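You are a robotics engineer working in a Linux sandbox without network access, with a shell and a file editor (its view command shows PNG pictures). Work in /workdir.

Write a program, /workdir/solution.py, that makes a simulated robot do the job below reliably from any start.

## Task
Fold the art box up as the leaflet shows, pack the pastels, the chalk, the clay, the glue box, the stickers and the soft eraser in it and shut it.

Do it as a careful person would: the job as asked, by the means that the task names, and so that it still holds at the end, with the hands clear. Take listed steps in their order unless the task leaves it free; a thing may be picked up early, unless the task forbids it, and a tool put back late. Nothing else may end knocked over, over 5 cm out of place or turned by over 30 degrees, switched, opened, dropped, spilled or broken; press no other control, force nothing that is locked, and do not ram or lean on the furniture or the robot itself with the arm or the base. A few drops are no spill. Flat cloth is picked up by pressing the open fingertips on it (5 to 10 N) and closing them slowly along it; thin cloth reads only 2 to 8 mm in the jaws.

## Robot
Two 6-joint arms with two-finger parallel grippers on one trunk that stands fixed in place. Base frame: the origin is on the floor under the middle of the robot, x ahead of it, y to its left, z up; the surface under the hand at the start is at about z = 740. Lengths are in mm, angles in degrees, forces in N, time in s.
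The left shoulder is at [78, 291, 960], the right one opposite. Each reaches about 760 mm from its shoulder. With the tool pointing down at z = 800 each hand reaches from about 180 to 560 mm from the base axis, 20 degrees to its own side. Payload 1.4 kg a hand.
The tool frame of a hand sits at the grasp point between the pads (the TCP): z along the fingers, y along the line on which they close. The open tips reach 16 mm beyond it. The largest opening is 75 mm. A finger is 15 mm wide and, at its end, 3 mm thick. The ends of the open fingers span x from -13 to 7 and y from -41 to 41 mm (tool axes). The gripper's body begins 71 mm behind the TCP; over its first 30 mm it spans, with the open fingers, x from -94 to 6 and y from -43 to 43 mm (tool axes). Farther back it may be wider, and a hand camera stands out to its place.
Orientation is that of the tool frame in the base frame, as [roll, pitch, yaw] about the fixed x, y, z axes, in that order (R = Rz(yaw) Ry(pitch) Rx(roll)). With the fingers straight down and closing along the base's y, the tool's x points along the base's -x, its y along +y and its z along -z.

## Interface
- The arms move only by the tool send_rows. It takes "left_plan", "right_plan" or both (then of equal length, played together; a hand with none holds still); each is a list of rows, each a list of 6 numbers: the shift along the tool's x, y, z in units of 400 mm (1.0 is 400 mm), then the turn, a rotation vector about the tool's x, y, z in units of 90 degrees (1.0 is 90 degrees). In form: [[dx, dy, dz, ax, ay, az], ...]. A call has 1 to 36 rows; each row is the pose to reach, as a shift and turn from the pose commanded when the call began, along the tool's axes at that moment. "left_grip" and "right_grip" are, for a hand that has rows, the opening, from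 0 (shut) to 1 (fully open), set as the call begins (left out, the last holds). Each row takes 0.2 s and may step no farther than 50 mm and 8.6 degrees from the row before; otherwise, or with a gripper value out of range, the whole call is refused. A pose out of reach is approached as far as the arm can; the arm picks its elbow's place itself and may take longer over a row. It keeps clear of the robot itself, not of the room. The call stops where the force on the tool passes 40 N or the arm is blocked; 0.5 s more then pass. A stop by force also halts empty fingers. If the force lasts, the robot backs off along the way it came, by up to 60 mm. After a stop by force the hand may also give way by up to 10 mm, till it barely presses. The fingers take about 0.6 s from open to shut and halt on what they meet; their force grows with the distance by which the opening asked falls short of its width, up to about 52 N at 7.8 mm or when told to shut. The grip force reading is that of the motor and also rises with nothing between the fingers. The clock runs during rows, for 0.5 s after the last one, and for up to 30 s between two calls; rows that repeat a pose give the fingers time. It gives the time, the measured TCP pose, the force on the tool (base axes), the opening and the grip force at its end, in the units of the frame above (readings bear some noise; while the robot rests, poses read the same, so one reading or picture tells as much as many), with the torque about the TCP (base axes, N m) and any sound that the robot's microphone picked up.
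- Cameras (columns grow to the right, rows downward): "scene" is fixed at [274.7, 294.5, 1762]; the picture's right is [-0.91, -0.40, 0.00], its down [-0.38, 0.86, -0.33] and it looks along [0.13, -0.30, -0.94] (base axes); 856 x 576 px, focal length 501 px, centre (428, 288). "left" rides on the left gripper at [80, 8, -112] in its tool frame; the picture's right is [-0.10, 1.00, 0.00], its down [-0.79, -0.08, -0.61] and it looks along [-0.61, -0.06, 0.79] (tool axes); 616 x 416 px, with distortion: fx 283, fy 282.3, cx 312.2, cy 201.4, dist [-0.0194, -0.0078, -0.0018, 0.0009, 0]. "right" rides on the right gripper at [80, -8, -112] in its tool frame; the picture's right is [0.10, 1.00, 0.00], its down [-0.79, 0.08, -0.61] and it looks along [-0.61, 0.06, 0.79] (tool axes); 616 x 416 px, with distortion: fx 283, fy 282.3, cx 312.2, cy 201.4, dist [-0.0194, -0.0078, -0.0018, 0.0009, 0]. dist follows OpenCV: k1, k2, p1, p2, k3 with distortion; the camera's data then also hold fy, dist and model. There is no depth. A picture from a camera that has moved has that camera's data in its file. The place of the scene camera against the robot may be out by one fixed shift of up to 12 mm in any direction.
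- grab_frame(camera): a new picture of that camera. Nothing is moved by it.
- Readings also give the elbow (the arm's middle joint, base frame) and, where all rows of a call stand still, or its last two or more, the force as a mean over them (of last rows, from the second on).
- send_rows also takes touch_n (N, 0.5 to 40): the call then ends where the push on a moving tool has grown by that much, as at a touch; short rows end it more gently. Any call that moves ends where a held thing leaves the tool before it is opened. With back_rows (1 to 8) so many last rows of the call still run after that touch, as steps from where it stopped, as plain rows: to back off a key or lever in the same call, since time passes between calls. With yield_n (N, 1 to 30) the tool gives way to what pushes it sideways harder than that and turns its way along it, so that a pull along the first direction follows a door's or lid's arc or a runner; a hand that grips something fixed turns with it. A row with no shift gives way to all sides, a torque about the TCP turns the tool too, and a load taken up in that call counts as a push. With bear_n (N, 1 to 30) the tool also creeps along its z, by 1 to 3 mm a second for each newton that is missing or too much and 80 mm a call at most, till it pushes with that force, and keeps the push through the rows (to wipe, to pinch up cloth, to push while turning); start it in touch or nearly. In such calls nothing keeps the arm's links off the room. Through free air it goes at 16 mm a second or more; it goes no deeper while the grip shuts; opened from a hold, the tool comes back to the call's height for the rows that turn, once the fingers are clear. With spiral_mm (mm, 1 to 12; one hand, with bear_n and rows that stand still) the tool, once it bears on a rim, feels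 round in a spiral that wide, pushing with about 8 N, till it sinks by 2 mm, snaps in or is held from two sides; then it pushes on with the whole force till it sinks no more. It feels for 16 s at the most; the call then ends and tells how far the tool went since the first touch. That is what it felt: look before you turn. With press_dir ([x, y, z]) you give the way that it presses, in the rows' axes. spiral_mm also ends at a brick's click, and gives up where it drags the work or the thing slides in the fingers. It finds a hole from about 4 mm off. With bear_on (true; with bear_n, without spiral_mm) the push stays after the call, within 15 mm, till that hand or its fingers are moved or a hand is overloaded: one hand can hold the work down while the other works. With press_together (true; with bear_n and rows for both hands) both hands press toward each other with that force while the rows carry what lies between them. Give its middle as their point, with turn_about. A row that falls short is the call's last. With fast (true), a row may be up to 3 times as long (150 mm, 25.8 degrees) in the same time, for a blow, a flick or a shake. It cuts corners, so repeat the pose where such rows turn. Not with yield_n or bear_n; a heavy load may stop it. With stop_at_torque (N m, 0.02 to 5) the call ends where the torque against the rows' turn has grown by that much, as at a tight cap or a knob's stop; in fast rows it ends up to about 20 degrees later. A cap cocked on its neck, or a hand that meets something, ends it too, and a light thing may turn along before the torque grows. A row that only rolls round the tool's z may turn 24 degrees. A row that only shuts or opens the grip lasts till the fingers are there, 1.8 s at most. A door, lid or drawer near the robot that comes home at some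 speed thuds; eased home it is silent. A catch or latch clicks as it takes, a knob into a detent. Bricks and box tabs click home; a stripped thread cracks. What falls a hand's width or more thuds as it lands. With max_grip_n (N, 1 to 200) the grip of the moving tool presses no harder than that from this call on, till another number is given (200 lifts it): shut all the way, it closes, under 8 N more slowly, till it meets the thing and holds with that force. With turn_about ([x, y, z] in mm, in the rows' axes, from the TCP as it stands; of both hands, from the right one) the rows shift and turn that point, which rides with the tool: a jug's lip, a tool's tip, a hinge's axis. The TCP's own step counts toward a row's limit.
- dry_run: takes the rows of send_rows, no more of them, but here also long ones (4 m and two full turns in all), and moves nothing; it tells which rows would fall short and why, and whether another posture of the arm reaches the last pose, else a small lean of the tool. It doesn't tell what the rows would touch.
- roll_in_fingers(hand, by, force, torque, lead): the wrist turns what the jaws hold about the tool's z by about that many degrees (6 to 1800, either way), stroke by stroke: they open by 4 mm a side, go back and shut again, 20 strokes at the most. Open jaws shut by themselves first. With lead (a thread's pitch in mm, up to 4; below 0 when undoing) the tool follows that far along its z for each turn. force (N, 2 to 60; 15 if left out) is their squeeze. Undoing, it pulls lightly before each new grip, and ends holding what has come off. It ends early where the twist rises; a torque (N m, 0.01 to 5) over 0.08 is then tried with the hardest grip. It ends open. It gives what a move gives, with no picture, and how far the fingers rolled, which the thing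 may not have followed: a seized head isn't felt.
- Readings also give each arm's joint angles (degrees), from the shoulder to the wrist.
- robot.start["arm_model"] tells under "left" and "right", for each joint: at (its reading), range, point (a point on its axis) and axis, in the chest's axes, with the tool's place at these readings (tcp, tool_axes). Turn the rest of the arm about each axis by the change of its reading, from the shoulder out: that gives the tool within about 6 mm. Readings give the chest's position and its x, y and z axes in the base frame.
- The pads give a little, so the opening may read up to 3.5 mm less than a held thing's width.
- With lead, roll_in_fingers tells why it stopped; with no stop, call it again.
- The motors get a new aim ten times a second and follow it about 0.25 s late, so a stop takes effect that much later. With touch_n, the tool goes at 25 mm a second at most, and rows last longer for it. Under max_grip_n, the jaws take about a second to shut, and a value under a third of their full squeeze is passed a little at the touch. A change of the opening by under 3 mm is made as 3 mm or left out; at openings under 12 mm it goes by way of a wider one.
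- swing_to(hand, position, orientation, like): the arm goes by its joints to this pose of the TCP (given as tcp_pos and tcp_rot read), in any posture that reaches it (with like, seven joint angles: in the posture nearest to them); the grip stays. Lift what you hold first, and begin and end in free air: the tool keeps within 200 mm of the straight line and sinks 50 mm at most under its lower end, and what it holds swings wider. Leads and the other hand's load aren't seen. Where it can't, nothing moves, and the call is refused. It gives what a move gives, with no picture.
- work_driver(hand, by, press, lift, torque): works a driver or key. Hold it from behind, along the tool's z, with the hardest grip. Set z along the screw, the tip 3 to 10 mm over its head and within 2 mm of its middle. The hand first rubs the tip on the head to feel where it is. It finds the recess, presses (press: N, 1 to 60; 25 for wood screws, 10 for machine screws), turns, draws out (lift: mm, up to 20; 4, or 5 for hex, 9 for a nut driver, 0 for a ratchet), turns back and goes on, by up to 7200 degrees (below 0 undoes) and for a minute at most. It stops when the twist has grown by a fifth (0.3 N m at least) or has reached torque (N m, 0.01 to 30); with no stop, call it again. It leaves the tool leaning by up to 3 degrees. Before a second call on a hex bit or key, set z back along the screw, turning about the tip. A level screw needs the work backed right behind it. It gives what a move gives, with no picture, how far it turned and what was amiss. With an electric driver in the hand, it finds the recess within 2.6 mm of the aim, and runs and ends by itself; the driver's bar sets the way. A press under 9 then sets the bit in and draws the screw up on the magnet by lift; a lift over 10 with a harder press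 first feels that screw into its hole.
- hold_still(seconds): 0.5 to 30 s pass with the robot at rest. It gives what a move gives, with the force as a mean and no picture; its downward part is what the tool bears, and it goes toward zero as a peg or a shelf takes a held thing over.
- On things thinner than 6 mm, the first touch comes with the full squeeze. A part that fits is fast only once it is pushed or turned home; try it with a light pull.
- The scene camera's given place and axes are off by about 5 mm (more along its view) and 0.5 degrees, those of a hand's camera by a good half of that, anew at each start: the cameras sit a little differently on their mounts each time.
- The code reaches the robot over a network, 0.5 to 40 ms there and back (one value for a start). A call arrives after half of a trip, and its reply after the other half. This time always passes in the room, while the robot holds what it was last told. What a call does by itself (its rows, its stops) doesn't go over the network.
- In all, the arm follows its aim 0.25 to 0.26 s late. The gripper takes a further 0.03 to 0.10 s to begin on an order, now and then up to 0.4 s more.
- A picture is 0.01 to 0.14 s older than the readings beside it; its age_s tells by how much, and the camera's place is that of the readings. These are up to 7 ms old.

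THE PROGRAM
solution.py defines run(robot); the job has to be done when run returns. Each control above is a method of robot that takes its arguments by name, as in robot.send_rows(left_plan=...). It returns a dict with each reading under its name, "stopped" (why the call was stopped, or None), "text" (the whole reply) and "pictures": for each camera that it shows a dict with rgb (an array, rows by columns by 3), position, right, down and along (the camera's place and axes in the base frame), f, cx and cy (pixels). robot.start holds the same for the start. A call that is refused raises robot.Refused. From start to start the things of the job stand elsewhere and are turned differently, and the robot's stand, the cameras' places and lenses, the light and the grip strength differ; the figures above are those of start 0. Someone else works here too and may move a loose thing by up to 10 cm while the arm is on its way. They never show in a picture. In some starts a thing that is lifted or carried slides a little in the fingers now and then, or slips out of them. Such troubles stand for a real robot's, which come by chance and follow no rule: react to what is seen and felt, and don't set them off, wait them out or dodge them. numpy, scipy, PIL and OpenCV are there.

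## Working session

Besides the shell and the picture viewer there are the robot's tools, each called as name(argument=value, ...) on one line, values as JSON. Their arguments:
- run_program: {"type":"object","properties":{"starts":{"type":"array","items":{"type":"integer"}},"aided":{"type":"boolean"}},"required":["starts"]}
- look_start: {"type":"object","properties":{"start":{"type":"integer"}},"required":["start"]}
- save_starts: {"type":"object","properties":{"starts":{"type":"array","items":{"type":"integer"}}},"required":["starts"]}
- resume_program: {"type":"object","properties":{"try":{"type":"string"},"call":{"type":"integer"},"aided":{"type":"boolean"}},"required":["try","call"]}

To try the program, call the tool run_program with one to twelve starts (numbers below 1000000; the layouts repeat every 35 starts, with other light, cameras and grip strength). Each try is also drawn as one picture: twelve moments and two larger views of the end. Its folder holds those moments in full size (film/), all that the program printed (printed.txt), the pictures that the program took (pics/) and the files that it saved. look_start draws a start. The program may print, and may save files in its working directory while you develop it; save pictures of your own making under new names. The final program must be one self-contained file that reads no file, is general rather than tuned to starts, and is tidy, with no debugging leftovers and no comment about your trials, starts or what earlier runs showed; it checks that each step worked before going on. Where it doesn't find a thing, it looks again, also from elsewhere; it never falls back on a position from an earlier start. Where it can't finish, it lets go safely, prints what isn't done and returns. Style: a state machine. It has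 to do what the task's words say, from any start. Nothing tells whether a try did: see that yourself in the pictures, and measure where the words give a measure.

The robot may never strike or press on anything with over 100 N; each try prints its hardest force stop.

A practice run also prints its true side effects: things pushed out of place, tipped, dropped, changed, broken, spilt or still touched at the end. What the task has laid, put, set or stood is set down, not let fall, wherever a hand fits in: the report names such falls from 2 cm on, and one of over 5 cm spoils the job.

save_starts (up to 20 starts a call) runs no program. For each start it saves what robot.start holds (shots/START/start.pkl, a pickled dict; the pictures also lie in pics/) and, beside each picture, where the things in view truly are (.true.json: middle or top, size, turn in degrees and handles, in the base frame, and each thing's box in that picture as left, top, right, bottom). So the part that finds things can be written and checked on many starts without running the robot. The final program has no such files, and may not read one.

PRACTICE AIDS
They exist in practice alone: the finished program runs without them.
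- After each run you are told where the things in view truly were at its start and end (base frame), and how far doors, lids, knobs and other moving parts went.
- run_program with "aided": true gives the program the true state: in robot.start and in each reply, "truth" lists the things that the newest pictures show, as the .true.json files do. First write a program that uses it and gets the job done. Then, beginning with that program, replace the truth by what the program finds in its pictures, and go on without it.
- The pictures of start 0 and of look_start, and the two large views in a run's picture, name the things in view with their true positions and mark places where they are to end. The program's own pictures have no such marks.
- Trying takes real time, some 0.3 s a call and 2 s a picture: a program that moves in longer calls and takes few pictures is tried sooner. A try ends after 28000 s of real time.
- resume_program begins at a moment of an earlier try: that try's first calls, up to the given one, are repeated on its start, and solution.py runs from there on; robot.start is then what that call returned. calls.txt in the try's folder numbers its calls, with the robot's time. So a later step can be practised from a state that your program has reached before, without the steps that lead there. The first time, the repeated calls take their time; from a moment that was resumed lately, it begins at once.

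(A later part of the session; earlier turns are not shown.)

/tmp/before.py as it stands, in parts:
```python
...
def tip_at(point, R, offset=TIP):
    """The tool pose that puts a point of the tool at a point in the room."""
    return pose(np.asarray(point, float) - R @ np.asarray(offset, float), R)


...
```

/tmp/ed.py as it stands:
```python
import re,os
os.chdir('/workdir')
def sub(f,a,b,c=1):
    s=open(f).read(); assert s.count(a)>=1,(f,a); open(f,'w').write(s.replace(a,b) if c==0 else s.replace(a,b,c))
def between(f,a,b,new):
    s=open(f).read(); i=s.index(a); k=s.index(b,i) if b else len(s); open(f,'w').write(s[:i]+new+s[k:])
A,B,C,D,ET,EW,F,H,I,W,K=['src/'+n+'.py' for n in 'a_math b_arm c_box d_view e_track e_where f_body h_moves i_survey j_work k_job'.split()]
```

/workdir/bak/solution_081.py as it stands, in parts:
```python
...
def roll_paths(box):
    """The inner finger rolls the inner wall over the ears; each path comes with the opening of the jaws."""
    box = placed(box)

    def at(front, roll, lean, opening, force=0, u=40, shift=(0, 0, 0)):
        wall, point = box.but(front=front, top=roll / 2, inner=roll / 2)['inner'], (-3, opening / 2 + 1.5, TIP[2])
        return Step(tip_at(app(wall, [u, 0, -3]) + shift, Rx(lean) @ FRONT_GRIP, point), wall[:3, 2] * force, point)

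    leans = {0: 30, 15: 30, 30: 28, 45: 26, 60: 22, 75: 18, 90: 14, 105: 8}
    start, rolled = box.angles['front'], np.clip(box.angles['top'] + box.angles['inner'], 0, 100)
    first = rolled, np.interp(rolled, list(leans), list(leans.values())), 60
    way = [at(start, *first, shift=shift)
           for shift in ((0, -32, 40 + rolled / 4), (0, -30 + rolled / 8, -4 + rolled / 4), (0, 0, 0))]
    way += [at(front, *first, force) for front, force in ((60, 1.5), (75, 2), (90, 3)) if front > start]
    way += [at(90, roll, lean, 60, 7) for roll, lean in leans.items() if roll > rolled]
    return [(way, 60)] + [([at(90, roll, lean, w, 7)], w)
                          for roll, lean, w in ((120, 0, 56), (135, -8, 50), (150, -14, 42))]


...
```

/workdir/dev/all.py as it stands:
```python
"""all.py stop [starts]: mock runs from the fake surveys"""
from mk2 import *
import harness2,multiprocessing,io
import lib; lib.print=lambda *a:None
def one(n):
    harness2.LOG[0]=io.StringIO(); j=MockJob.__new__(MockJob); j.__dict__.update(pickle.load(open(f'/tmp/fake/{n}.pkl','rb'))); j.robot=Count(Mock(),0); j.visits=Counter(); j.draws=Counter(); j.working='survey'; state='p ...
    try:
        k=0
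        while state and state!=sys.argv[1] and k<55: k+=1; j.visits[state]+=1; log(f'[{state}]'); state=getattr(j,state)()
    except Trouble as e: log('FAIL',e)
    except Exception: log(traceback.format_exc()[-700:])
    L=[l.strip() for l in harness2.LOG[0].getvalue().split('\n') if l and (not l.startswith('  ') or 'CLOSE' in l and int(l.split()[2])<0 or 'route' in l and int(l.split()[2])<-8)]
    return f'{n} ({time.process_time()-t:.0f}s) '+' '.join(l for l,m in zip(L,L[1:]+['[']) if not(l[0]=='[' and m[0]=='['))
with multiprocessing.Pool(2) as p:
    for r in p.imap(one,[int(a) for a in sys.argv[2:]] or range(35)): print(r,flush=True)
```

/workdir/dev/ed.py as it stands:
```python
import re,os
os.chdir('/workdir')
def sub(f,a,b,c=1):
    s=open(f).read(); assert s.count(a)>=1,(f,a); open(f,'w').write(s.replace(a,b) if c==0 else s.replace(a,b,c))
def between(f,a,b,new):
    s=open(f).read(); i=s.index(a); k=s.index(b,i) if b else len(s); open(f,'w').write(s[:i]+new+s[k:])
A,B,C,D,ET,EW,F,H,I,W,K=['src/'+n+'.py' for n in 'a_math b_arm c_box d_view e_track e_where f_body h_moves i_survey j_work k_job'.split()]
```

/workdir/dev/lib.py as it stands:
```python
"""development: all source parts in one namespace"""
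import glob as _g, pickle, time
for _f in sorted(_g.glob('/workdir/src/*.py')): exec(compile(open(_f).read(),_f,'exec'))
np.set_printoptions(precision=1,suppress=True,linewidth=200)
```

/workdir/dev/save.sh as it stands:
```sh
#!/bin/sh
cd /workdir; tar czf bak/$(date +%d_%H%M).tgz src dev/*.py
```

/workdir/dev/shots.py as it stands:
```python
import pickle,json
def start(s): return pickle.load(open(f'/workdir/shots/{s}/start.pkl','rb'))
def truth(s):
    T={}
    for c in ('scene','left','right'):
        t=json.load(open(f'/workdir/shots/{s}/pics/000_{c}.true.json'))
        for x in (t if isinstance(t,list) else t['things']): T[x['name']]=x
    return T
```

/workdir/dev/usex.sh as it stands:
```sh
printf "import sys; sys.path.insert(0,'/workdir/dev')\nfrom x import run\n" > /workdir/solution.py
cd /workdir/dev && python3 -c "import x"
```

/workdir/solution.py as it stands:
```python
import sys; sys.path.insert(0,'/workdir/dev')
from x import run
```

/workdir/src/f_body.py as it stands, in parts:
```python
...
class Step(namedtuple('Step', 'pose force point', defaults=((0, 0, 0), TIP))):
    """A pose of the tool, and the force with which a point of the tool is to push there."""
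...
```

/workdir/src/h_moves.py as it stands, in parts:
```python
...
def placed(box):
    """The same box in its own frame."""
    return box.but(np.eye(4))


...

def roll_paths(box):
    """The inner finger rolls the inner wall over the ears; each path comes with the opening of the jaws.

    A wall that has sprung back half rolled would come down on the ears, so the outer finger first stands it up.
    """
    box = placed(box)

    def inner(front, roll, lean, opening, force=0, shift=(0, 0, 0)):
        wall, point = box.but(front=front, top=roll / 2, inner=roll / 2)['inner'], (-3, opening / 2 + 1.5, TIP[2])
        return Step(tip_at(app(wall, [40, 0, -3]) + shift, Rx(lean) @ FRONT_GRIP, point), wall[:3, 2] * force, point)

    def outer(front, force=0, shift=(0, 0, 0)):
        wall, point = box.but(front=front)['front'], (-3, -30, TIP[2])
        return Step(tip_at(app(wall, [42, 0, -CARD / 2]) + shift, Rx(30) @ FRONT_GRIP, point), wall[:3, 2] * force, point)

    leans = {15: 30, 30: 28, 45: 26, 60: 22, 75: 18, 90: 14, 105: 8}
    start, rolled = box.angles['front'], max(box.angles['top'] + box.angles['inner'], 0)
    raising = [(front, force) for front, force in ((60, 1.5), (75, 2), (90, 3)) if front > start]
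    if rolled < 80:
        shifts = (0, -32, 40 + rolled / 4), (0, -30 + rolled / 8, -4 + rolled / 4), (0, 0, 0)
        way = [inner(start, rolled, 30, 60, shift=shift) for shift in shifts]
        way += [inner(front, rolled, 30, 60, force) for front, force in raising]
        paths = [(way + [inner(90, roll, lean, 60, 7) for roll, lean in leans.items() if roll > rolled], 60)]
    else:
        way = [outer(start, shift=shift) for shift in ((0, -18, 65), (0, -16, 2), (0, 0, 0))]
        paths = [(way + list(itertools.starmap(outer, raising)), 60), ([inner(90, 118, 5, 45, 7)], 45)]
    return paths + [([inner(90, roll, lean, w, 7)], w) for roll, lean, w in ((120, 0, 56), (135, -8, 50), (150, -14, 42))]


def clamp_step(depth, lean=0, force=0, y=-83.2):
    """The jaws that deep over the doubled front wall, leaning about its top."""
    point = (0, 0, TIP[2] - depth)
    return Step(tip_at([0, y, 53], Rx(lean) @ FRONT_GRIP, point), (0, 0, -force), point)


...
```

```bash
cd /workdir; cut -c1-200 runs/085_start2338/log.txt | grep -v SNAP | head -40
```

```text
resume /workdir/runs/081_start2338/k2_roll_front_456.60.pkl 456.6
  T roll_front {'front': 50.3, 'top': 46.6, 'inner': 68.3, 'nfe': 85.5, 'ffe': 87.3} [410.0, -84.0, 741.0]
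      : r tip [  -0.3 -105.2   52.3] err [ 2.7 -0.9  3.7] [-0.1 -0.4  0.1] F [0.5 0.1 2. ] w 60.1
  T roll_front {'front': 88.4, 'top': 46.2, 'inner': 67.8, 'nfe': 89.4, 'ffe': 89.5} [410.0, -84.0, 742.0]
      : r tip [ -3.8 -60.2  59.3] err [-0.8  1.8  2.3] [ 0.9 -0.2  0.2] F [-1.  -3.4  0.7] w 60.1
  OFF right [31.4  6.5] call 249 [ 18.6  31.4 106.8  36.4  87.1  35.1] [ 18.9  34.3 107.9  37.3  91.3  35.1]
  T roll_front {'front': 74.8, 'top': 42.7, 'inner': 79.2, 'nfe': 88.6, 'ffe': 88.7} [410.0, -84.0, 741.0]
      : r tip [ -4.2 -79.6  43.1] err [ -1.2 -11.6   4.7] [-1.5  0.3 -0. ] F [-0.3  1.   8.5] w 45.2
  T roll_front {'front': 75.4, 'top': 41.1, 'inner': 81.3, 'nfe': 88.9, 'ffe': 88.9} [410.0, -84.0, 741.0]
      : r tip [ -4.2 -83.8  44.3] err [-1.2 -9.7  5.2] [-1.5  0.5 -0. ] F [0.9 3.1 8. ] w 56.6
  OFF right [41.8  8.8] call 257 [23.  36.6 97.5 47.4 96.3 39.3] [ 22.5  40.2  99.2  49.1 101.8  39. ]
  T roll_front {'front': 76.3, 'top': 37.3, 'inner': 86.0, 'nfe': 88.8, 'ffe': 88.8} [410.0, -84.0, 741.0]
      : r tip [ -4.4 -80.7  46.1] err [-1.4 -4.6 12.9] [-0.1  0.5  0.3] F [-0.6  4.1  9. ] w 49.9
  OFF right [49.9 11.1] call 261 [24.9 39.9 92.7 52.4 99.6 41.8] [ 24.   43.9  94.8  54.9 106.5  41.1]
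  T roll_front {'front': 78.1, 'top': 27.6, 'inner': 97.2, 'nfe': 88.9, 'ffe': 88.9} [410.0, -84.0, 741.0]
      : r tip [ -4.4 -78.5  45.7] err [-1.4  0.7 18.6] [1.2 0.6 0.2] F [-0.1  6.1 10.9] w 42.9
== lock_front at call 261, 481 s, cpu 0.9
  OFF right [30.   0.9] call 265 [ 21.4  34.7 100.   44.6  93.7  37.9] [ 21.2  38.3 101.8  39.4  94.5  37.8]
  T lock_front {'front': 90.5, 'top': 31.2, 'inner': 131.6, 'near': 89.8, 'nfe': 90.0, 'ffe': 90.0} [410.0, -84.0, 741.0]
      : r tip [ -2.3 -81.8  47.8] err [-2.3  1.7 23.7] [ 0.4  0.4 -0.1] F [-0.1  0.1 15.2] w 8.2
  OFF right [16.   0.7] call 269 [ 19.4  33.4 104.1  39.1  89.6  35.9] [ 19.3  35.2 105.4  35.7  90.2  35.8]
  T lock_front {'front': 90.1, 'top': 66.8, 'inner': 112.5, 'near': 89.4} [410.0, -84.0, 741.0]
      : r tip [ -2.  -82.1  40. ] err [-2.   1.1 16. ] [ 0.3  0.7 -0. ] F [-0.8  0.6  8.7] w 9.0
  T lock_front {'front': 89.9, 'top': 72.9, 'inner': 107.2, 'near': 89.3, 'far': 90.0} [410.0, -84.0, 741.0]
      : r tip [ -0.  -82.3  13.3] err [-0.   0.9 -3.7] [ 0.1 -0.3  0. ] F [-0.4  1.   9.8] w 9.4
  slid: r tip [ -0.  -82.3  13.3] err [-0.   0.9 -3.7] [ 0.1 -0.3  0. ] F [-0.4  1.   9.8] w 9.4
  T lock_front {'front': 89.8, 'top': 72.1, 'inner': 106.8, 'near': 89.3, 'far': 90.0} [410.0, -84.0, 741.0]
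      : r tip [  0.4 -84.9  10.6] err [ 0.4 -1.7 -6.4] [-0.2 -0.6  0. ] F [-0.5  0.8  0.4] w 16.4
  T lock_front {'front': 89.8, 'top': 72.1, 'inner': 106.8, 'far': 90.0} [410.0, -84.0, 741.0]
      : r tip [ -0.6 -82.7  62.8] err [-0.6 -1.3 -2.2] [-0.3  0.3  0.2] F [-0.1  0.4 -0.7] w 16.4
  T lock_front {'front': 89.8, 'top': 72.1, 'inner': 106.8, 'far': 90.0} [410.0, -84.0, 741.0]
      : r tip [  0.2 -82.6  62.6] err [ 0.2 -1.3 -0.4] [-0.2  0.1  0.1] F [ 1.7 -0.4 -0.1] w 0.0
   >> ['heard: click, click']
  T lock_front {'front': 89.6, 'top': 80.9, 'inner': 98.2, 'near': 89.2} [410.0, -84.0, 741.0]
      : r tip [  0.2 -82.9  51. ] err [ 0.2 -1.6 -4. ] [-0.3 -0.3  0. ] F [-1.7 -0.1 22.9] w 0.0
  pressed: r tip [  0.2 -82.9  51. ] err [ 0.2 -1.6 -4. ] [-0.3 -0.3  0. ] F [-1.7 -0.1 22.9] w 0.0
  T lock_front {'front': 89.5, 'top': 80.9, 'inner': 98.2, 'far': 90.0} [410.0, -84.0, 741.0]
      : r tip [ -0.8 -82.3 101.7] err [-0.8 -0.9 -1.3] [-0.3  0.2  0.1] F [ 0.2 -0.2 -1.2] w 0.0
== back_ears at call 293, 497 s, cpu 1.1
```

```bash
cd /workdir/dev; cat > e20.py <<'E'
from ed import *
between(H,"def roll_paths(box):","def clamp_step",'''def roll_paths(box):
    """The inner finger rolls the inner wall over the ears; each path comes with the opening of the jaws.

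    A wall that has sprung back half rolled is too limp to stand up by that, so the outer finger holds it upright.
    """
    box = placed(box)

    def inner(front, roll, lean, opening, force=0, shift=(0, 0, 0)):
        wall, point = box.but(front=front, top=roll / 2, inner=roll / 2)['inner'], (-3, opening / 2 + 1.5, TIP[2])
        return Step(tip_at(app(wall, [40, 0, -3]) + shift, Rx(lean) @ FRONT_GRIP, point), wall[:3, 2] * force, point)

    def outer(front, height, lean, opening, force=0, shift=(0, 0, 0)):
        wall, point = box.but(front=front)['front'], (-3, -opening / 2, TIP[2])
        return Step(tip_at(app(wall, [height, 0, -CARD / 2]) + shift, Rx(lean) @ FRONT_GRIP, point), wall[:3, 2] * force, point)

    start, rolled = box.angles['front'], max(box.angles['top'] + box.angles['inner'], 0)
    raising = [(front, force) for front, force in ((60, 1.5), (75, 2), (90, 3)) if front > start]
    if rolled > 80:
        way = [outer(start, 42, 30, 60, shift=shift) for shift in ((0, -18, 65), (0, -16, 2), (0, 0, 0))]
        way += [outer(front, 42, 30, 60, force) for front, force in raising]
        return [(way, 60)] + [([outer(90, height, 0, w, 3)], w) for height, w in ((38, 42), (28, 35), (21, 28))]
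    leans = {0: 30, 15: 30, 30: 28, 45: 26, 60: 22, 75: 18, 90: 14, 105: 8}
    shifts = (0, -32, 40 + rolled / 4), (0, -30 + rolled / 8, -4 + rolled / 4), (0, 0, 0)
    way = [inner(start, rolled, 30, 60, shift=shift) for shift in shifts]
    way += [inner(front, rolled, 30, 60, force) for front, force in raising]
    way += [inner(90, roll, lean, 60, 7) for roll, lean in leans.items() if roll > rolled]
    return [(way, 60)] + [([inner(90, roll, lean, w, 7)], w) for roll, lean, w in ((120, 0, 56), (135, -8, 50), (150, -14, 42))]


''')
sub(H,"leans = {0: 30, 15: 30,","leans = {15: 30,")
E
python3 e20.py; touch ../runs/081_start2338/k2_roll_front_456.60.pkl; python3 mk2.py back_ears roll_front 081_start2338 | tail; sh usex.sh
```

```text
resume 081_start2338 call 236
resume /workdir/runs/081_start2338/k2_roll_front_456.60.pkl 456.6
== lock_front at call 245, 477 s, cpu 0.1
== back_ears at call 253, 493 s, cpu 0.0
 mock ok
```

resume_program(try="081_start2338", call=236, aided=true)

```text
start 2338: the program ran to its end; ended at 496 s after 56 calls; force stops 0; side effects: art box is still touched; picture: runs/086_start2338/film.png
truly, at the start (base frame, mm): art box middle [542.0, -69.0, 741.0], turned 32.0 degrees; pastels middle [424.0, 344.0, 748.0], turned -80.0 degrees; art box inside top [541.0, -68.0, 743.0], turned 32.0 degrees; chalk middle [527.0, 341.0, 750.0], turned 152.0 degrees; clay middle [458.0, 469.0, 749.0], turned 108.0 degrees; glue box middle [368.0, -396.0, 750.0], turned 78.0 degrees; stickers middle [523.0, -392.0, 750.0], turned 49.0 degrees; soft eraser middle [474.0, -297.0, 748.0], turned 11.0 degrees; art box left side middle [433.0, -136.0, 741.0], turned to 0.0 degrees (shut 90.0, open 0.0); art box left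 front ear middle [492.0, -232.0, 741.0], turned to -0.0 degrees (shut 90.0, open 0.0); art box left back ear middle [374.0, -41.0, 741.0], turned to 0.0 degrees (shut 90.0, open 0.0); art box front wall middle [602.0, -165.0, 741.0], turned to -0.0 degrees (shut 90.0, open 0.0); art box left lid wing middle [324.0, 60.0, 741.0], turned to 0.0 degrees (shut 90.0, open 0.0); art box back wall middle [483.0, 27.0, 741.0], turned to -0.0 degrees (shut 90.0, open 0.0); art box wall top middle [617.0, -191.0, 741.0], turned to -0.0 degrees (shut 90.0, open 0.0); art box inner wall middle [633.0, -216.0, 741.0], turned to -0.0 degrees (shut 90.0, open 0.0)
truly, at the end (base frame, mm): art box middle [410.0, -84.0, 741.0], turned -15.0 degrees; pastels middle [410.0, 596.0, 748.0], turned -180.0 degrees; art box inside top [411.0, -82.0, 743.0], turned -15.0 degrees; chalk middle [527.0, 341.0, 750.0], turned 152.0 degrees; clay middle [458.0, 469.0, 749.0], turned 108.0 degrees; glue box middle [368.0, -396.0, 750.0], turned 78.0 degrees; stickers middle [523.0, -392.0, 750.0], turned 49.0 degrees; soft eraser middle [626.0, -359.0, 748.0], turned 1.0 degrees; art box back wall middle [439.0, 26.0, 742.0], turned to 0.2 degrees (shut 90.0, open 0.0); art box wall top middle [389.0, -164.0, 795.0], turned to 80.7 degrees (shut 90.0, open 0.0); art box inner wall middle [390.0, -161.0, 770.0], turned to 98.5 degrees (shut 90.0, open 0.0); art box front wall middle [388.0, -167.0, 768.0], turned to 89.5 degrees (shut 90.0, open 0.0); art box left back ear middle [322.0, 50.0, 768.0], turned to -37.9 degrees (shut 90.0, open 0.0); art box right back ear middle [553.0, -11.0, 768.0], turned to -37.9 degrees (shut 90.0, open 0.0); art box left side middle [312.0, -57.0, 768.0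], turned to 88.7 degrees (shut 90.0, open 0.0); art box lid middle [467.0, 130.0, 742.0], turned to -0.2 degrees (shut 90.0, open 0.0)
truly, parts that move: art box left side turns from 90 (shut) to 0 (open) degrees: 0 at the start, 0 to 88.7 on the way, 88.7 at the end; art box left front ear turns from 90 (shut) to 0 (open) degrees: -0 at the start, -0 to 91.6 on the way, 91.2 at the end; art box left back ear turns from 90 (shut) to 0 (open) degrees: 0 at the start, -37.9 to 0 on the way, -37.9 at the end; art box front wall turns from 90 (shut) to 0 (open) degrees: -0 at the start, -0 to 90.5 on the way, 89.5 at the end; art box left lid wing turns from 90 (shut) to 0 (open) degrees: 0 at the start, 0 to 0.1 on the way, 0.1 at the end; art box back wall turns from 90 (shut) to 0 (open) degrees: -0 at the start, -0 to 0.4 on the way, 0.2 at the end; art box wall top turns from 90 (shut) to 0 (open) degrees: -0 at the start, -0 to 80.7 on the way, 80.7 at the end; art box inner wall turns from 90 (shut) to 0 (open) degrees: -0 at the start, -0 to 111.6 on the way, 98.5 at the end
```

```bash
cd /workdir; cut -c1-200 runs/086_start2338/log.txt | grep -v SNAP | head -40; sh dev/save.sh
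```

```text
resume /workdir/runs/081_start2338/k2_roll_front_456.60.pkl 456.6
  T roll_front {'front': 50.3, 'top': 46.6, 'inner': 68.3, 'nfe': 85.4, 'ffe': 87.3} [410.0, -84.0, 741.0]
      : r tip [  -0.7 -105.7   51.9] err [ 2.3 -1.3  3.3] [-0.2 -0.5  0.3] F [ 0.1 -0.3  1.4] w 60.1
  T roll_front {'front': 87.9, 'top': 46.2, 'inner': 67.8, 'nfe': 89.4, 'ffe': 89.5} [410.0, -84.0, 742.0]
      : r tip [ -3.8 -60.2  60. ] err [-0.8  1.9  3. ] [0.8 0.  0.2] F [-1.7 -2.8 -0.2] w 60.1
  T roll_front {'front': 90.3, 'top': 46.4, 'inner': 67.9, 'nfe': 91.0, 'ffe': 89.8} [410.0, -84.0, 741.0]
      : r tip [ -3.  -62.1  42.5] err [-0.   4.9  4.5] [ 1.5 -0.2  0. ] F [-1.5 -2.5  0.8] w 42.5
  T roll_front {'front': 90.5, 'top': 51.7, 'inner': 73.7, 'nfe': 91.6, 'ffe': 90.0} [410.0, -84.0, 741.0]
      : r tip [ -3.  -65.2  38. ] err [ 0.   5.3 10. ] [ 1.1 -0.5  0.2] F [ 0.1 -3.2  4.2] w 35.5
  T roll_front {'front': 89.7, 'top': 58.7, 'inner': 85.4, 'near': 86.9, 'nfe': 91.2, 'ffe': 89.6} [410.0, -84.0, 741.0]
      : r tip [ -2.3 -69.6  30.2] err [0.7 4.4 9.2] [ 0.9 -0.3  0.2] F [ 0.7 -2.8  4.1] w 28.1
== lock_front at call 257, 478 s, cpu 0.9
  T lock_front {'front': 90.5, 'top': 68.4, 'inner': 111.6, 'near': 88.3, 'ffe': 90.0} [410.0, -83.0, 742.0]
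      : r tip [ -1.3 -79.9  29.1] err [-1.3  3.6  5. ] [ 1.2  0.9 -0.3] F [-1.1 -3.4  6.6] w 9.0
  T lock_front {'front': 90.0, 'top': 68.4, 'inner': 111.5, 'near': 88.3} [410.0, -83.0, 741.0]
      : r tip [ -0.3 -81.1  29.2] err [-0.3  2.1  5.2] [ 0.3 -0.   0.1] F [0.8 0.8 2.5] w 9.4
  T lock_front {'front': 89.8, 'top': 74.5, 'inner': 105.7, 'near': 88.6, 'far': 89.5} [410.0, -83.0, 741.0]
      : r tip [  0.5 -81.5  12.7] err [ 0.5  1.7 -4.3] [ 0.1 -0.3  0.2] F [-2.6 -1.1 10.1] w 9.4
  slid: r tip [  0.5 -81.5  12.7] err [ 0.5  1.7 -4.3] [ 0.1 -0.3  0.2] F [-2.6 -1.1 10.1] w 9.4
  T lock_front {'front': 89.7, 'top': 74.0, 'inner': 105.0, 'near': 88.5} [410.0, -83.0, 741.0]
      : r tip [ -1.  -84.2   9.4] err [-1.  -1.  -7.6] [-0.2 -0.2  0.1] F [-1.4  0.5  1.7] w 16.4
  T lock_front {'front': 89.7, 'top': 74.0, 'inner': 105.0, 'near': 88.5} [410.0, -84.0, 741.0]
      : r tip [ -1.5 -81.7  62.2] err [-1.5 -1.2 -2.8] [-0.3  0.4  0.3] F [ 1.3 -0.2  0.3] w 16.4
  T lock_front {'front': 89.7, 'top': 74.0, 'inner': 105.0, 'near': 88.5} [410.0, -84.0, 741.0]
      : r tip [ -0.7 -81.9  61.8] err [-0.7 -1.4 -1.2] [-0.2  0.3  0.2] F [ 1.  -0.9  0.2] w 0.0
   >> ['heard: click, click']
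  T lock_front {'front': 89.6, 'top': 80.7, 'inner': 98.5, 'near': 88.7} [410.0, -84.0, 741.0]
      : r tip [  1.4 -82.7  50.9] err [ 1.4 -2.2 -4.1] [-0.5 -0.4  0.1] F [ 1.5 -0.4 24.4] w 0.0
  pressed: r tip [  1.4 -82.7  50.9] err [ 1.4 -2.2 -4.1] [-0.5 -0.4  0.1] F [ 1.5 -0.4 24.4] w 0.0
  T lock_front {'front': 89.5, 'top': 80.7, 'inner': 98.5, 'near': 88.7} [410.0, -84.0, 741.0]
      : r tip [ -1.3 -81.6 101.4] err [-1.3 -1.1 -1.6] [-0.1  0.2  0.1] F [ 0.2 -0.7 -1.4] w 0.0
== back_ears at call 289, 496 s, cpu 1.2
```

```bash
cd /workdir/dev; ls /tmp/fake | wc -l; time python3 all.py - 17 23 3 28 2>&1 | tail -12; python3 mk2.py -; cat ../solution.py
```

```text
37
17 (7s) [plan_work] work [400. -66.] -15 [(400, -66, -15)] set() ['soft eraser'] 0 CARRY depth 209 209 345 top 79 [drag_blank] drag 9 2 [397. -55.] -4 [drag_blank] drag 9 2 [400. -66.] -15 [hook_side] plan 7 [front_ears] plan 12 [front_ears] plan -25 [front_ears] plan 6 (array([407., -66.]), -15) [lock_front] FAIL the inner wall has not rolled over
23 (6s) [plan_work] work [415. -66.] -20 [(427, -66, -20)] {'soft eraser'} ['soft eraser'] 0 CARRY depth 59 59 115 top 81 [drag_blank] drag 9 2 [427. -66.] -20 [hook_side] plan 7 [front_ears] plan 12 [front_ears] plan -20 [front_ears] plan 12 [lock_front] FAIL the inner wall has not rolled over
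3 (7s) [plan_work] work [400. -34.] -15 [(400, -34, -15)] {'chalk'} ['chalk'] 0 CARRY depth 345 205 205 top 80 [drag_blank] drag 9 2 [396. -42.] -2 [drag_blank] drag 9 2 [400. -34.] -15 [hook_side] plan 7 [front_ears] plan 12 [front_ears] plan -20 [front_ears] plan 6 (array([407., -34.]), -15) [lock_front] FAIL the inner wall has not rolled over
28 (8s) [plan_work] work [415. -98.] -15 [(415, -98, -15)] {'soft eraser'} ['soft eraser'] 0 CARRY depth 173 173 299 top 81 [drag_blank] drag 9 2 [437. -93.] -7 [drag_blank] drag 9 2 [415. -98.] -15 [hook_side] plan 7 [front_ears] plan 12 [front_ears] plan -26 [front_ears] plan 12 [lock_front] FAIL the inner wall has not rolled over
import sys; sys.path.insert(0,'/workdir/dev')
from harness2 import *
def run(robot): launch(robot,None)
real	0m15.802s
user	0m28.752s
sys	0m0.267s
```

```bash
cd /workdir/dev; cat all.py
```

```text
"""all.py stop [starts]: mock runs from the fake surveys"""
from mk2 import *
import harness2,multiprocessing,io
import lib; lib.print=lambda *a:None
def one(n):
    harness2.LOG[0]=io.StringIO(); j=MockJob.__new__(MockJob); j.__dict__.update(pickle.load(open(f'/tmp/fake/{n}.pkl','rb'))); j.robot=Count(Mock(),0); j.visits=Counter(); j.draws=Counter(); j.working='survey'; state='plan_work'; t=time.process_time()
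    try:
        k=0
        while state and state!=sys.argv[1] and k<55: k+=1; j.visits[state]+=1; log(f'[{state}]'); state=getattr(j,state)()
    except Trouble as e: log('FAIL',e)
    except Exception: log(traceback.format_exc()[-700:])
    L=[l.strip() for l in harness2.LOG[0].getvalue().split('\n') if l and (not l.startswith('  ') or 'CLOSE' in l and int(l.split()[2])<0 or 'route' in l and int(l.split()[2])<-8)]
    return f'{n} ({time.process_time()-t:.0f}s) '+' '.join(l for l,m in zip(L,L[1:]+['[']) if not(l[0]=='[' and m[0]=='['))
with multiprocessing.Pool(2) as p:
    for r in p.imap(one,[int(a) for a in sys.argv[2:]] or range(35)): print(r,flush=True)
```

```bash
cd /workdir/dev; sed -i "s/j.visits\[state\]+=1; log/j.visits[state]+=1; j.working=state; log/" all.py; time python3 all.py - 17 23 3 28 2>&1 | grep -oE "^[0-9]+ \(.*s\)|FAIL.*|Error.*|\[check_lid\]|\[press_lid\]"; python3 mk2.py -
```

```text
17 (83s)
23 (74s)
3 (81s)
28 (59s)
real	2m36.831s
user	4m50.158s
sys	0m6.891s
```

run_program(starts=[2432,2438,2442,2418,2428,2443,2445,2433,2435,2437,2444,2448], aided=true)

```text
start 2432: the program ran to its end; ended at 1016 s after 555 calls; force stops 0; side effects: none; picture: runs/087_start2432/film.png
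truly, at the start (base frame, mm): art box middle [388.0, -19.0, 741.0], turned 33.0 degrees; pastels middle [285.0, 435.0, 748.0], turned 178.0 degrees; art box inside top [387.0, -18.0, 743.0], turned 33.0 degrees; chalk middle [553.0, 328.0, 750.0], turned 92.0 degrees; clay middle [459.0, 424.0, 749.0], turned 20.0 degrees; glue box middle [310.0, -338.0, 750.0], turned 4.0 degrees; stickers middle [481.0, -402.0, 750.0], turned 2.0 degrees; soft eraser middle [403.0, -310.0, 748.0], turned 119.0 degrees; art box lid middle [267.0, 167.0, 741.0], turned to -0.0 degrees (shut 90.0, open 0.0); art box back wall middle [326.0, 76.0, 741.0], turned to -0.0 degrees (shut 90.0, open 0.0); art box right lid wing middle [364.0, 234.0, 741.0], turned to 0.0 degrees (shut 90.0, open 0.0); art box right back ear middle [434.0, 145.0, 741.0], turned to 0.0 degrees (shut 90.0, open 0.0); art box left lid wing middle [167.0, 105.0, 741.0], turned to 0.0 degrees (shut 90.0, open 0.0); art box left front ear middle [342.0, -183.0, 741.0], turned to -0.0 degrees (shut 90.0, open 0.0); art box left side middle [280.0, -89.0, 741.0], turned to 0.0 degrees (shut 90.0, open 0.0); art box lid flap middle [211.0, 253.0, 741.0], turned to 0.0 degrees (shut 90.0, open 0.0)
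truly, at the end (base frame, mm): art box inside top [374.0, -33.0, 743.0], turned 10.0 degrees; art box wall top middle [388.0, -117.0, 795.0], turned to 81.3 degrees (shut 90.0, open 0.0); art box front wall middle [388.0, -120.0, 768.0], turned to 89.5 degrees (shut 90.0, open 0.0); art box inner wall middle [387.0, -113.0, 769.0], turned to 97.8 degrees (shut 90.0, open 0.0); art box lid flap middle [386.0, -109.0, 766.0], turned to 85.3 degrees (shut 90.0, open 0.0); art box back wall middle [359.0, 52.0, 768.0], turned to 87.8 degrees (shut 90.0, open 0.0); art box left side middle [274.0, -51.0, 768.0], turned to 89.7 degrees (shut 90.0, open 0.0); art box left lid wing middle [277.0, -46.0, 770.0], turned to 88.1 degrees (shut 90.0, open 0.0); art box lid middle [373.0, -28.0, 791.0], turned to 94.5 degrees (shut 90.0, open 0.0); art box right lid wing middle [469.0, -14.0, 770.0], turned to 88.3 degrees (shut 90.0, open 0.0); art box right side middle [474.0, -18.0, 768.0], turned to 89.7 degrees (shut 90.0, open 0.0); art kit leaflet middle [721.0, -125.0, 873.0], turned -107.0 degrees
truly, parts that move: art box lid turns from 90 (shut) to 0 (open) degrees: -0 at the start, -0.8 to 94.6 on the way, 94.5 at the end; art box back wall turns from 90 (shut) to 0 (open) degrees: -0 at the start, -2 to 90.5 on the way, 87.8 at the end; art box right lid wing turns from 90 (shut) to 0 (open) degrees: 0 at the start, -0.5 to 150.4 on the way, 88.3 at the end; art box right back ear turns from 90 (shut) to 0 (open) degrees: 0 at the start, -75.3 to 172 on the way, 90.5 at the end; art box left lid wing turns from 90 (shut) to 0 (open) degrees: 0 at the start, 0 to 149.4 on the way, 88.1 at the end; art box left front ear turns from 90 (shut) to 0 (open) degrees: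 -0 at the start, -77.7 to 144.8 on the way, 89.6 at the end; art box left side turns from 90 (shut) to 0 (open) degrees: 0 at the start, 0 to 161 on the way, 89.7 at the end; art box lid flap turns from 90 (shut) to 0 (open) degrees: 0 at the start, -0.7 to 148.7 on the way, 85.3 at the end

start 2438: the program ran to its end; ended at 934 s after 505 calls; force stops 0; side effects: none; picture: runs/087_start2438/film.png
truly, at the start (base frame, mm): art box middle [450.0, -146.0, 741.0], turned -5.0 degrees; pastels middle [320.0, 320.0, 748.0], turned -11.0 degrees; art box inside top [450.0, -145.0, 743.0], turned -5.0 degrees; chalk middle [648.0, 294.0, 750.0], turned 113.0 degrees; clay middle [432.0, 372.0, 749.0], turned 135.0 degrees; glue box middle [484.0, -450.0, 750.0], turned 136.0 degrees; stickers middle [621.0, -453.0, 750.0], turned 59.0 degrees; soft eraser middle [311.0, -321.0, 748.0], turned 119.0 degrees; art box left front ear middle [313.0, -248.0, 741.0], turned to -0.0 degrees (shut 90.0, open 0.0); art box left side middle [322.0, -136.0, 741.0], turned to 0.0 degrees (shut 90.0, open 0.0); art box front wall middle [440.0, -259.0, 741.0], turned to -0.0 degrees (shut 90.0, open 0.0); art box wall top middle [438.0, -289.0, 741.0], turned to -0.0 degrees (shut 90.0, open 0.0); art box inner wall middle [436.0, -318.0, 741.0], turned to -0.0 degrees (shut 90.0, open 0.0); art box left back ear middle [331.0, -24.0, 741.0], turned to 0.0 degrees (shut 90.0, open 0.0); art box back wall middle [459.0, -34.0, 741.0], turned to -0.0 degrees (shut 90.0, open 0.0); art box right front ear middle [568.0, -269.0, 741.0], turned to -0.0 degrees (shut 90.0, open 0.0)
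truly, at the end (base frame, mm): art box inside top [397.0, -61.0, 743.0], turned 10.0 degrees; art box wall top middle [412.0, -144.0, 795.0], turned to 79.0 degrees (shut 90.0, open 0.0); art box front wall middle [413.0, -148.0, 768.0], turned to 89.6 degrees (shut 90.0, open 0.0); art box inner wall middle [411.0, -141.0, 770.0], turned to 100.1 degrees (shut 90.0, open 0.0); art box lid flap middle [411.0, -136.0, 766.0], turned to 85.2 degrees (shut 90.0, open 0.0); art box left side middle [297.0, -80.0, 768.0], turned to 89.7 degrees (shut 90.0, open 0.0); art box left lid wing middle [301.0, -75.0, 770.0], turned to 88.1 degrees (shut 90.0, open 0.0); art box lid middle [396.0, -55.0, 791.0], turned to 94.6 degrees (shut 90.0, open 0.0); art box back wall middle [382.0, 24.0, 768.0], turned to 87.7 degrees (shut 90.0, open 0.0); art box right lid wing middle [493.0, -41.0, 770.0], turned to 88.3 degrees (shut 90.0, open 0.0); art box right side middle [498.0, -44.0, 768.0], turned to 89.7 degrees (shut 90.0, open 0.0)
truly, parts that move: art box left front ear turns from 90 (shut) to 0 (open) degrees: -0 at the start, -78.6 to 144.8 on the way, 89.6 at the end; art box left side turns from 90 (shut) to 0 (open) degrees: 0 at the start, 0 to 161.2 on the way, 89.7 at the end; art box front wall turns from 90 (shut) to 0 (open) degrees: -0 at the start, -0 to 90.5 on the way, 89.6 at the end; art box wall top turns from 90 (shut) to 0 (open) degrees: -0 at the start, -0 to 96.1 on the way, 79 at the end; art box inner wall turns from 90 (shut) to 0 (open) degrees: -0 at the start, -0 to 120.6 on the way, 100.1 at the end; art box left back ear turns from 90 (shut) to 0 (open) degrees: 0 at the start, -78.5 to 172 on the way, 90 at the end; art box back wall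 turns from 90 (shut) to 0 (open) degrees: -0 at the start, -2.1 to 90.5 on the way, 87.7 at the end; art box right front ear turns from 90 (shut) to 0 (open) degrees: -0 at the start, -74.5 to 145.4 on the way, 89.6 at the end

start 2442: the program ran to its end; ended at 901 s after 481 calls; force stops 0; side effects: none; picture: runs/087_start2442/film.png
truly, at the start (base frame, mm): art box middle [442.0, -141.0, 741.0], turned -20.0 degrees; pastels middle [545.0, 348.0, 748.0], turned -53.0 degrees; art box inside top [443.0, -140.0, 743.0], turned -20.0 degrees; chalk middle [389.0, 285.0, 750.0], turned -9.0 degrees; clay middle [651.0, 313.0, 749.0], turned -124.0 degrees; glue box middle [338.0, -437.0, 750.0], turned -50.0 degrees; stickers middle [428.0, -464.0, 750.0], turned 69.0 degrees; soft eraser middle [694.0, -341.0, 748.0], turned -116.0 degrees; art box wall top middle [393.0, -276.0, 741.0], turned to -0.0 degrees (shut 90.0, open 0.0); art box front wall middle [404.0, -248.0, 741.0], turned to -0.0 degrees (shut 90.0, open 0.0); art box inner wall middle [383.0, -304.0, 741.0], turned to -0.0 degrees (shut 90.0, open 0.0); art box left front ear middle [283.0, -204.0, 741.0], turned to -0.0 degrees (shut 90.0, open 0.0); art box left side middle [321.0, -98.0, 741.0], turned to 0.0 degrees (shut 90.0, open 0.0); art box right front ear middle [524.0, -291.0, 741.0], turned to -0.0 degrees (shut 90.0, open 0.0); art box right side middle [563.0, -185.0, 741.0], turned to 0.0 degrees (shut 90.0, open 0.0); art box back wall middle [480.0, -35.0, 741.0], turned to -0.0 degrees (shut 90.0, open 0.0)
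truly, at the end (base frame, mm): art box middle [373.0, -42.0, 741.0], turned 10.0 degrees; art box wall top middle [387.0, -124.0, 795.0], turned to 77.7 degrees (shut 90.0, open 0.0); art box front wall middle [388.0, -127.0, 768.0], turned to 89.6 degrees (shut 90.0, open 0.0); art box inner wall middle [387.0, -120.0, 770.0], turned to 101.3 degrees (shut 90.0, open 0.0); art box lid flap middle [386.0, -116.0, 767.0], turned to 85.8 degrees (shut 90.0, open 0.0); art box left side middle [273.0, -59.0, 768.0], turned to 89.7 degrees (shut 90.0, open 0.0); art box back wall middle [358.0, 44.0, 768.0], turned to 87.7 degrees (shut 90.0, open 0.0); art box left lid wing middle [276.0, -55.0, 771.0], turned to 88.4 degrees (shut 90.0, open 0.0); art box lid middle [372.0, -35.0, 792.0], turned to 94.1 degrees (shut 90.0, open 0.0); art box right lid wing middle [468.0, -21.0, 771.0], turned to 88.2 degrees (shut 90.0, open 0.0); art box right side middle [473.0, -24.0, 768.0], turned to 89.7 degrees (shut 90.0, open 0.0)
truly, parts that move: art box wall top turns from 90 (shut) to 0 (open) degrees: -0 at the start, -0 to 92.3 on the way, 77.7 at the end; art box front wall turns from 90 (shut) to 0 (open) degrees: -0 at the start, -0 to 90.5 on the way, 89.6 at the end; art box inner wall turns from 90 (shut) to 0 (open) degrees: -0 at the start, -0 to 120.7 on the way, 101.3 at the end; art box left front ear turns from 90 (shut) to 0 (open) degrees: -0 at the start, -77.5 to 145.3 on the way, 89.6 at the end; art box left side turns from 90 (shut) to 0 (open) degrees: 0 at the start, 0 to 160.9 on the way, 89.7 at the end; art box right front ear turns from 90 (shut) to 0 (open) degrees: -0 at the start, -50.7 to 145.3 on the way, 89.6 at the end; art box right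 side turns from 90 (shut) to 0 (open) degrees: 0 at the start, 0 to 153.6 on the way, 89.7 at the end; art box back wall turns from 90 (shut) to 0 (open) degrees: -0 at the start, -2.1 to 90.5 on the way, 87.7 at the end

start 2418: the program ran to its end; ended at 966 s after 512 calls; force stops 0; side effects: none; picture: runs/087_start2418/film.png
truly, at the start (base frame, mm): art box middle [386.0, -65.0, 741.0], turned 33.0 degrees; pastels middle [287.0, 365.0, 748.0], turned -161.0 degrees; art box inside top [385.0, -63.0, 743.0], turned 33.0 degrees; chalk middle [549.0, 138.0, 750.0], turned 64.0 degrees; clay middle [525.0, 376.0, 749.0], turned 152.0 degrees; glue box middle [523.0, -315.0, 750.0], turned -30.0 degrees; stickers middle [295.0, -345.0, 750.0], turned -108.0 degrees; soft eraser middle [560.0, -407.0, 748.0], turned -45.0 degrees; art box left front ear middle [340.0, -229.0, 741.0], turned to -0.0 degrees (shut 90.0, open 0.0); art box lid middle [266.0, 121.0, 741.0], turned to -0.0 degrees (shut 90.0, open 0.0); art box right lid wing middle [363.0, 188.0, 741.0], turned to 0.0 degrees (shut 90.0, open 0.0); art box left side middle [278.0, -134.0, 741.0], turned to 0.0 degrees (shut 90.0, open 0.0); art box back wall middle [325.0, 30.0, 741.0], turned to -0.0 degrees (shut 90.0, open 0.0); art box lid flap middle [210.0, 208.0, 741.0], turned to 0.0 degrees (shut 90.0, open 0.0); art box front wall middle [448.0, -160.0, 741.0], turned to -0.0 degrees (shut 90.0, open 0.0); art box right back ear middle [433.0, 99.0, 741.0], turned to 0.0 degrees (shut 90.0, open 0.0)
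truly, at the end (base frame, mm): art box inside top [371.0, -34.0, 743.0], turned 9.0 degrees; art box wall top middle [385.0, -118.0, 795.0], turned to 82.3 degrees (shut 90.0, open 0.0); art box front wall middle [385.0, -122.0, 768.0], turned to 89.5 degrees (shut 90.0, open 0.0); art box inner wall middle [384.0, -115.0, 769.0], turned to 96.9 degrees (shut 90.0, open 0.0); art box lid flap middle [384.0, -110.0, 766.0], turned to 85.2 degrees (shut 90.0, open 0.0); art box left side middle [271.0, -52.0, 768.0], turned to 89.7 degrees (shut 90.0, open 0.0); art box back wall middle [358.0, 51.0, 768.0], turned to 87.7 degrees (shut 90.0, open 0.0); art box lid middle [371.0, -29.0, 791.0], turned to 94.6 degrees (shut 90.0, open 0.0); art box left lid wing middle [275.0, -47.0, 770.0], turned to 88.1 degrees (shut 90.0, open 0.0); art box right lid wing middle [467.0, -16.0, 770.0], turned to 88.1 degrees (shut 90.0, open 0.0); art box right side middle [472.0, -20.0, 768.0], turned to 89.7 degrees (shut 90.0, open 0.0)
truly, parts that move: art box left front ear turns from 90 (shut) to 0 (open) degrees: -0 at the start, -78.3 to 144.9 on the way, 89.6 at the end; art box lid turns from 90 (shut) to 0 (open) degrees: -0 at the start, -0.9 to 94.6 on the way, 94.6 at the end; art box right lid wing turns from 90 (shut) to 0 (open) degrees: 0 at the start, -0.6 to 150 on the way, 88.1 at the end; art box left side turns from 90 (shut) to 0 (open) degrees: 0 at the start, 0 to 161.2 on the way, 89.7 at the end; art box back wall turns from 90 (shut) to 0 (open) degrees: -0 at the start, -2.1 to 90.5 on the way, 87.7 at the end; art box lid flap turns from 90 (shut) to 0 (open) degrees: 0 at the start, -1.4 to 149.1 on the way, 85.2 at the end; art box front wall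 turns from 90 (shut) to 0 (open) degrees: -0 at the start, -0 to 90.5 on the way, 89.5 at the end; art box right back ear turns from 90 (shut) to 0 (open) degrees: 0 at the start, -74.9 to 172 on the way, 90.1 at the end

start 2428: the program ran to its end; ended at 909 s after 483 calls; force stops 0; side effects: none; picture: runs/087_start2428/film.png
truly, at the start (base frame, mm): art box middle [450.0, -109.0, 741.0], turned 6.0 degrees; pastels middle [441.0, 440.0, 748.0], turned -10.0 degrees; art box inside top [450.0, -108.0, 743.0], turned 6.0 degrees; chalk middle [491.0, 299.0, 750.0], turned 139.0 degrees; clay middle [621.0, 215.0, 749.0], turned -49.0 degrees; glue box middle [431.0, -386.0, 750.0], turned 53.0 degrees; stickers middle [711.0, -451.0, 750.0], turned 41.0 degrees; soft eraser middle [645.0, -360.0, 748.0], turned 78.0 degrees; art box left front ear middle [334.0, -234.0, 741.0], turned to -0.0 degrees (shut 90.0, open 0.0); art box left side middle [322.0, -122.0, 741.0], turned to 0.0 degrees (shut 90.0, open 0.0); art box front wall middle [461.0, -222.0, 741.0], turned to -0.0 degrees (shut 90.0, open 0.0); art box wall top middle [464.0, -252.0, 741.0], turned to -0.0 degrees (shut 90.0, open 0.0); art box inner wall middle [467.0, -281.0, 741.0], turned to -0.0 degrees (shut 90.0, open 0.0); art box left back ear middle [312.0, -10.0, 741.0], turned to 0.0 degrees (shut 90.0, open 0.0); art box back wall middle [439.0, 3.0, 741.0], turned to -0.0 degrees (shut 90.0, open 0.0); art box right front ear middle [588.0, -209.0, 741.0], turned to -0.0 degrees (shut 90.0, open 0.0)
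truly, at the end (base frame, mm): art box inside top [372.0, -37.0, 743.0], turned 9.0 degrees; art box wall top middle [385.0, -121.0, 795.0], turned to 79.8 degrees (shut 90.0, open 0.0); art box front wall middle [385.0, -124.0, 768.0], turned to 89.6 degrees (shut 90.0, open 0.0); art box inner wall middle [384.0, -117.0, 770.0], turned to 99.3 degrees (shut 90.0, open 0.0); art box lid flap middle [384.0, -113.0, 766.0], turned to 85.3 degrees (shut 90.0, open 0.0); art box left side middle [272.0, -54.0, 768.0], turned to 89.7 degrees (shut 90.0, open 0.0); art box left lid wing middle [275.0, -49.0, 770.0], turned to 88.1 degrees (shut 90.0, open 0.0); art box lid middle [371.0, -32.0, 791.0], turned to 94.5 degrees (shut 90.0, open 0.0); art box back wall middle [359.0, 48.0, 768.0], turned to 87.8 degrees (shut 90.0, open 0.0); art box right lid wing middle [468.0, -19.0, 770.0], turned to 88.3 degrees (shut 90.0, open 0.0); art box right side middle [472.0, -23.0, 768.0], turned to 89.7 degrees (shut 90.0, open 0.0)
truly, parts that move: art box left front ear turns from 90 (shut) to 0 (open) degrees: -0 at the start, -77.3 to 145.1 on the way, 89.6 at the end; art box left side turns from 90 (shut) to 0 (open) degrees: 0 at the start, -0.5 to 160.9 on the way, 89.7 at the end; art box front wall turns from 90 (shut) to 0 (open) degrees: -0 at the start, -0 to 90.5 on the way, 89.6 at the end; art box wall top turns from 90 (shut) to 0 (open) degrees: -0 at the start, -0 to 97.5 on the way, 79.8 at the end; art box inner wall turns from 90 (shut) to 0 (open) degrees: -0 at the start, -0 to 120.4 on the way, 99.3 at the end; art box left back ear turns from 90 (shut) to 0 (open) degrees: 0 at the start, -77.3 to 172 on the way, 89.7 at the end; art box back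 wall turns from 90 (shut) to 0 (open) degrees: -0 at the start, -0.7 to 90.5 on the way, 87.8 at the end; art box right front ear turns from 90 (shut) to 0 (open) degrees: -0 at the start, -49.5 to 145.9 on the way, 89.6 at the end

start 2443: the program ran to its end; ended at 932 s after 506 calls; force stops 0; side effects: none; picture: runs/087_start2443/film.png
truly, at the start (base frame, mm): art box middle [542.0, -69.0, 741.0], turned 32.0 degrees; pastels middle [424.0, 344.0, 748.0], turned -80.0 degrees; art box inside top [541.0, -68.0, 743.0], turned 32.0 degrees; chalk middle [527.0, 341.0, 750.0], turned 152.0 degrees; clay middle [458.0, 469.0, 749.0], turned 108.0 degrees; glue box middle [368.0, -396.0, 750.0], turned 78.0 degrees; stickers middle [523.0, -392.0, 750.0], turned 49.0 degrees; soft eraser middle [474.0, -297.0, 748.0], turned 11.0 degrees; art box left side middle [433.0, -136.0, 741.0], turned to 0.0 degrees (shut 90.0, open 0.0); art box left front ear middle [492.0, -232.0, 741.0], turned to -0.0 degrees (shut 90.0, open 0.0); art box left back ear middle [374.0, -41.0, 741.0], turned to 0.0 degrees (shut 90.0, open 0.0); art box left lid wing middle [324.0, 60.0, 741.0], turned to 0.0 degrees (shut 90.0, open 0.0); art box front wall middle [602.0, -165.0, 741.0], turned to -0.0 degrees (shut 90.0, open 0.0); art box back wall middle [483.0, 27.0, 741.0], turned to -0.0 degrees (shut 90.0, open 0.0); art box wall top middle [617.0, -191.0, 741.0], turned to -0.0 degrees (shut 90.0, open 0.0); art box inner wall middle [633.0, -216.0, 741.0], turned to -0.0 degrees (shut 90.0, open 0.0)
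truly, at the end (base frame, mm): art box wall top middle [412.0, -145.0, 795.0], turned to 79.6 degrees (shut 90.0, open 0.0); art box front wall middle [413.0, -149.0, 768.0], turned to 89.6 degrees (shut 90.0, open 0.0); art box inner wall middle [412.0, -142.0, 770.0], turned to 99.5 degrees (shut 90.0, open 0.0); art box lid flap middle [411.0, -137.0, 766.0], turned to 85.2 degrees (shut 90.0, open 0.0); art box left side middle [299.0, -78.0, 768.0], turned to 89.7 degrees (shut 90.0, open 0.0); art box left lid wing middle [302.0, -73.0, 770.0], turned to 88.2 degrees (shut 90.0, open 0.0); art box lid middle [399.0, -56.0, 791.0], turned to 94.6 degrees (shut 90.0, open 0.0); art box back wall middle [386.0, 24.0, 768.0], turned to 87.7 degrees (shut 90.0, open 0.0); art box right lid wing middle [495.0, -43.0, 770.0], turned to 88.2 degrees (shut 90.0, open 0.0); art box right side middle [500.0, -47.0, 768.0], turned to 89.7 degrees (shut 90.0, open 0.0)
truly, parts that move: art box left side turns from 90 (shut) to 0 (open) degrees: 0 at the start, 0 to 160.5 on the way, 89.7 at the end; art box left front ear turns from 90 (shut) to 0 (open) degrees: -0 at the start, -75.9 to 144.5 on the way, 89.6 at the end; art box left back ear turns from 90 (shut) to 0 (open) degrees: 0 at the start, -75.9 to 172 on the way, 89.5 at the end; art box left lid wing turns from 90 (shut) to 0 (open) degrees: 0 at the start, 0 to 150.1 on the way, 88.2 at the end; art box front wall turns from 90 (shut) to 0 (open) degrees: -0 at the start, -0 to 90.5 on the way, 89.6 at the end; art box back wall turns from 90 (shut) to 0 (open) degrees: -0 at the start, -2.2 to 90.5 on the way, 87.7 at the end; art box wall top turns from 90 (shut) to 0 (open) degrees: -0 at the start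, -0 to 94.5 on the way, 79.6 at the end; art box inner wall turns from 90 (shut) to 0 (open) degrees: -0 at the start, -0 to 120.8 on the way, 99.5 at the end

start 2445: the program ran to its end; ended at 929 s after 516 calls; force stops 0; side effects: none; picture: runs/087_start2445/film.png
truly, at the start (base frame, mm): art box middle [480.0, 93.0, 741.0], turned 180.0 degrees; pastels middle [323.0, 320.0, 748.0], turned 72.0 degrees; art box inside top [480.0, 91.0, 743.0], turned 180.0 degrees; chalk middle [426.0, 375.0, 750.0], turned -2.0 degrees; clay middle [690.0, 363.0, 749.0], turned -121.0 degrees; glue box middle [331.0, -416.0, 750.0], turned 100.0 degrees; stickers middle [627.0, -324.0, 750.0], turned 29.0 degrees; soft eraser middle [475.0, -385.0, 748.0], turned -62.0 degrees; art box right side middle [352.0, 93.0, 741.0], turned to 0.0 degrees (shut 90.0, open 0.0); art box right front ear middle [352.0, 206.0, 741.0], turned to -0.0 degrees (shut 90.0, open 0.0); art box right back ear middle [351.0, -19.0, 741.0], turned to 0.0 degrees (shut 90.0, open 0.0); art box front wall middle [480.0, 206.0, 741.0], turned to -0.0 degrees (shut 90.0, open 0.0); art box wall top middle [480.0, 236.0, 741.0], turned to -0.0 degrees (shut 90.0, open 0.0); art box inner wall middle [480.0, 265.0, 741.0], turned to -0.0 degrees (shut 90.0, open 0.0); art box back wall middle [479.0, -20.0, 741.0], turned to -0.0 degrees (shut 90.0, open 0.0); art box lid flap middle [479.0, -232.0, 741.0], turned to 0.0 degrees (shut 90.0, open 0.0)
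truly, at the end (base frame, mm): art box middle [372.0, 36.0, 741.0], turned 170.0 degrees; art box wall top middle [386.0, 118.0, 795.0], turned to 82.7 degrees (shut 90.0, open 0.0); art box front wall middle [386.0, 121.0, 768.0], turned to 89.5 degrees (shut 90.0, open 0.0); art box inner wall middle [385.0, 114.0, 769.0], turned to 96.5 degrees (shut 90.0, open 0.0); art box back wall middle [357.0, -51.0, 768.0], turned to 87.8 degrees (shut 90.0, open 0.0); art box right side middle [271.0, 53.0, 768.0], turned to 89.7 degrees (shut 90.0, open 0.0); art box right lid wing middle [276.0, 48.0, 770.0], turned to 90.6 degrees (shut 90.0, open 0.0); art box lid middle [370.0, 29.0, 791.0], turned to 94.6 degrees (shut 90.0, open 0.0); art box right back ear middle [286.0, -34.0, 768.0], turned to 89.5 degrees (shut 90.0, open 0.0); art box left lid wing middle [466.0, 15.0, 770.0], turned to 91.2 degrees (shut 90.0, open 0.0); art box left side middle [472.0, 18.0, 768.0], turned to 89.7 degrees (shut 90.0, open 0.0)
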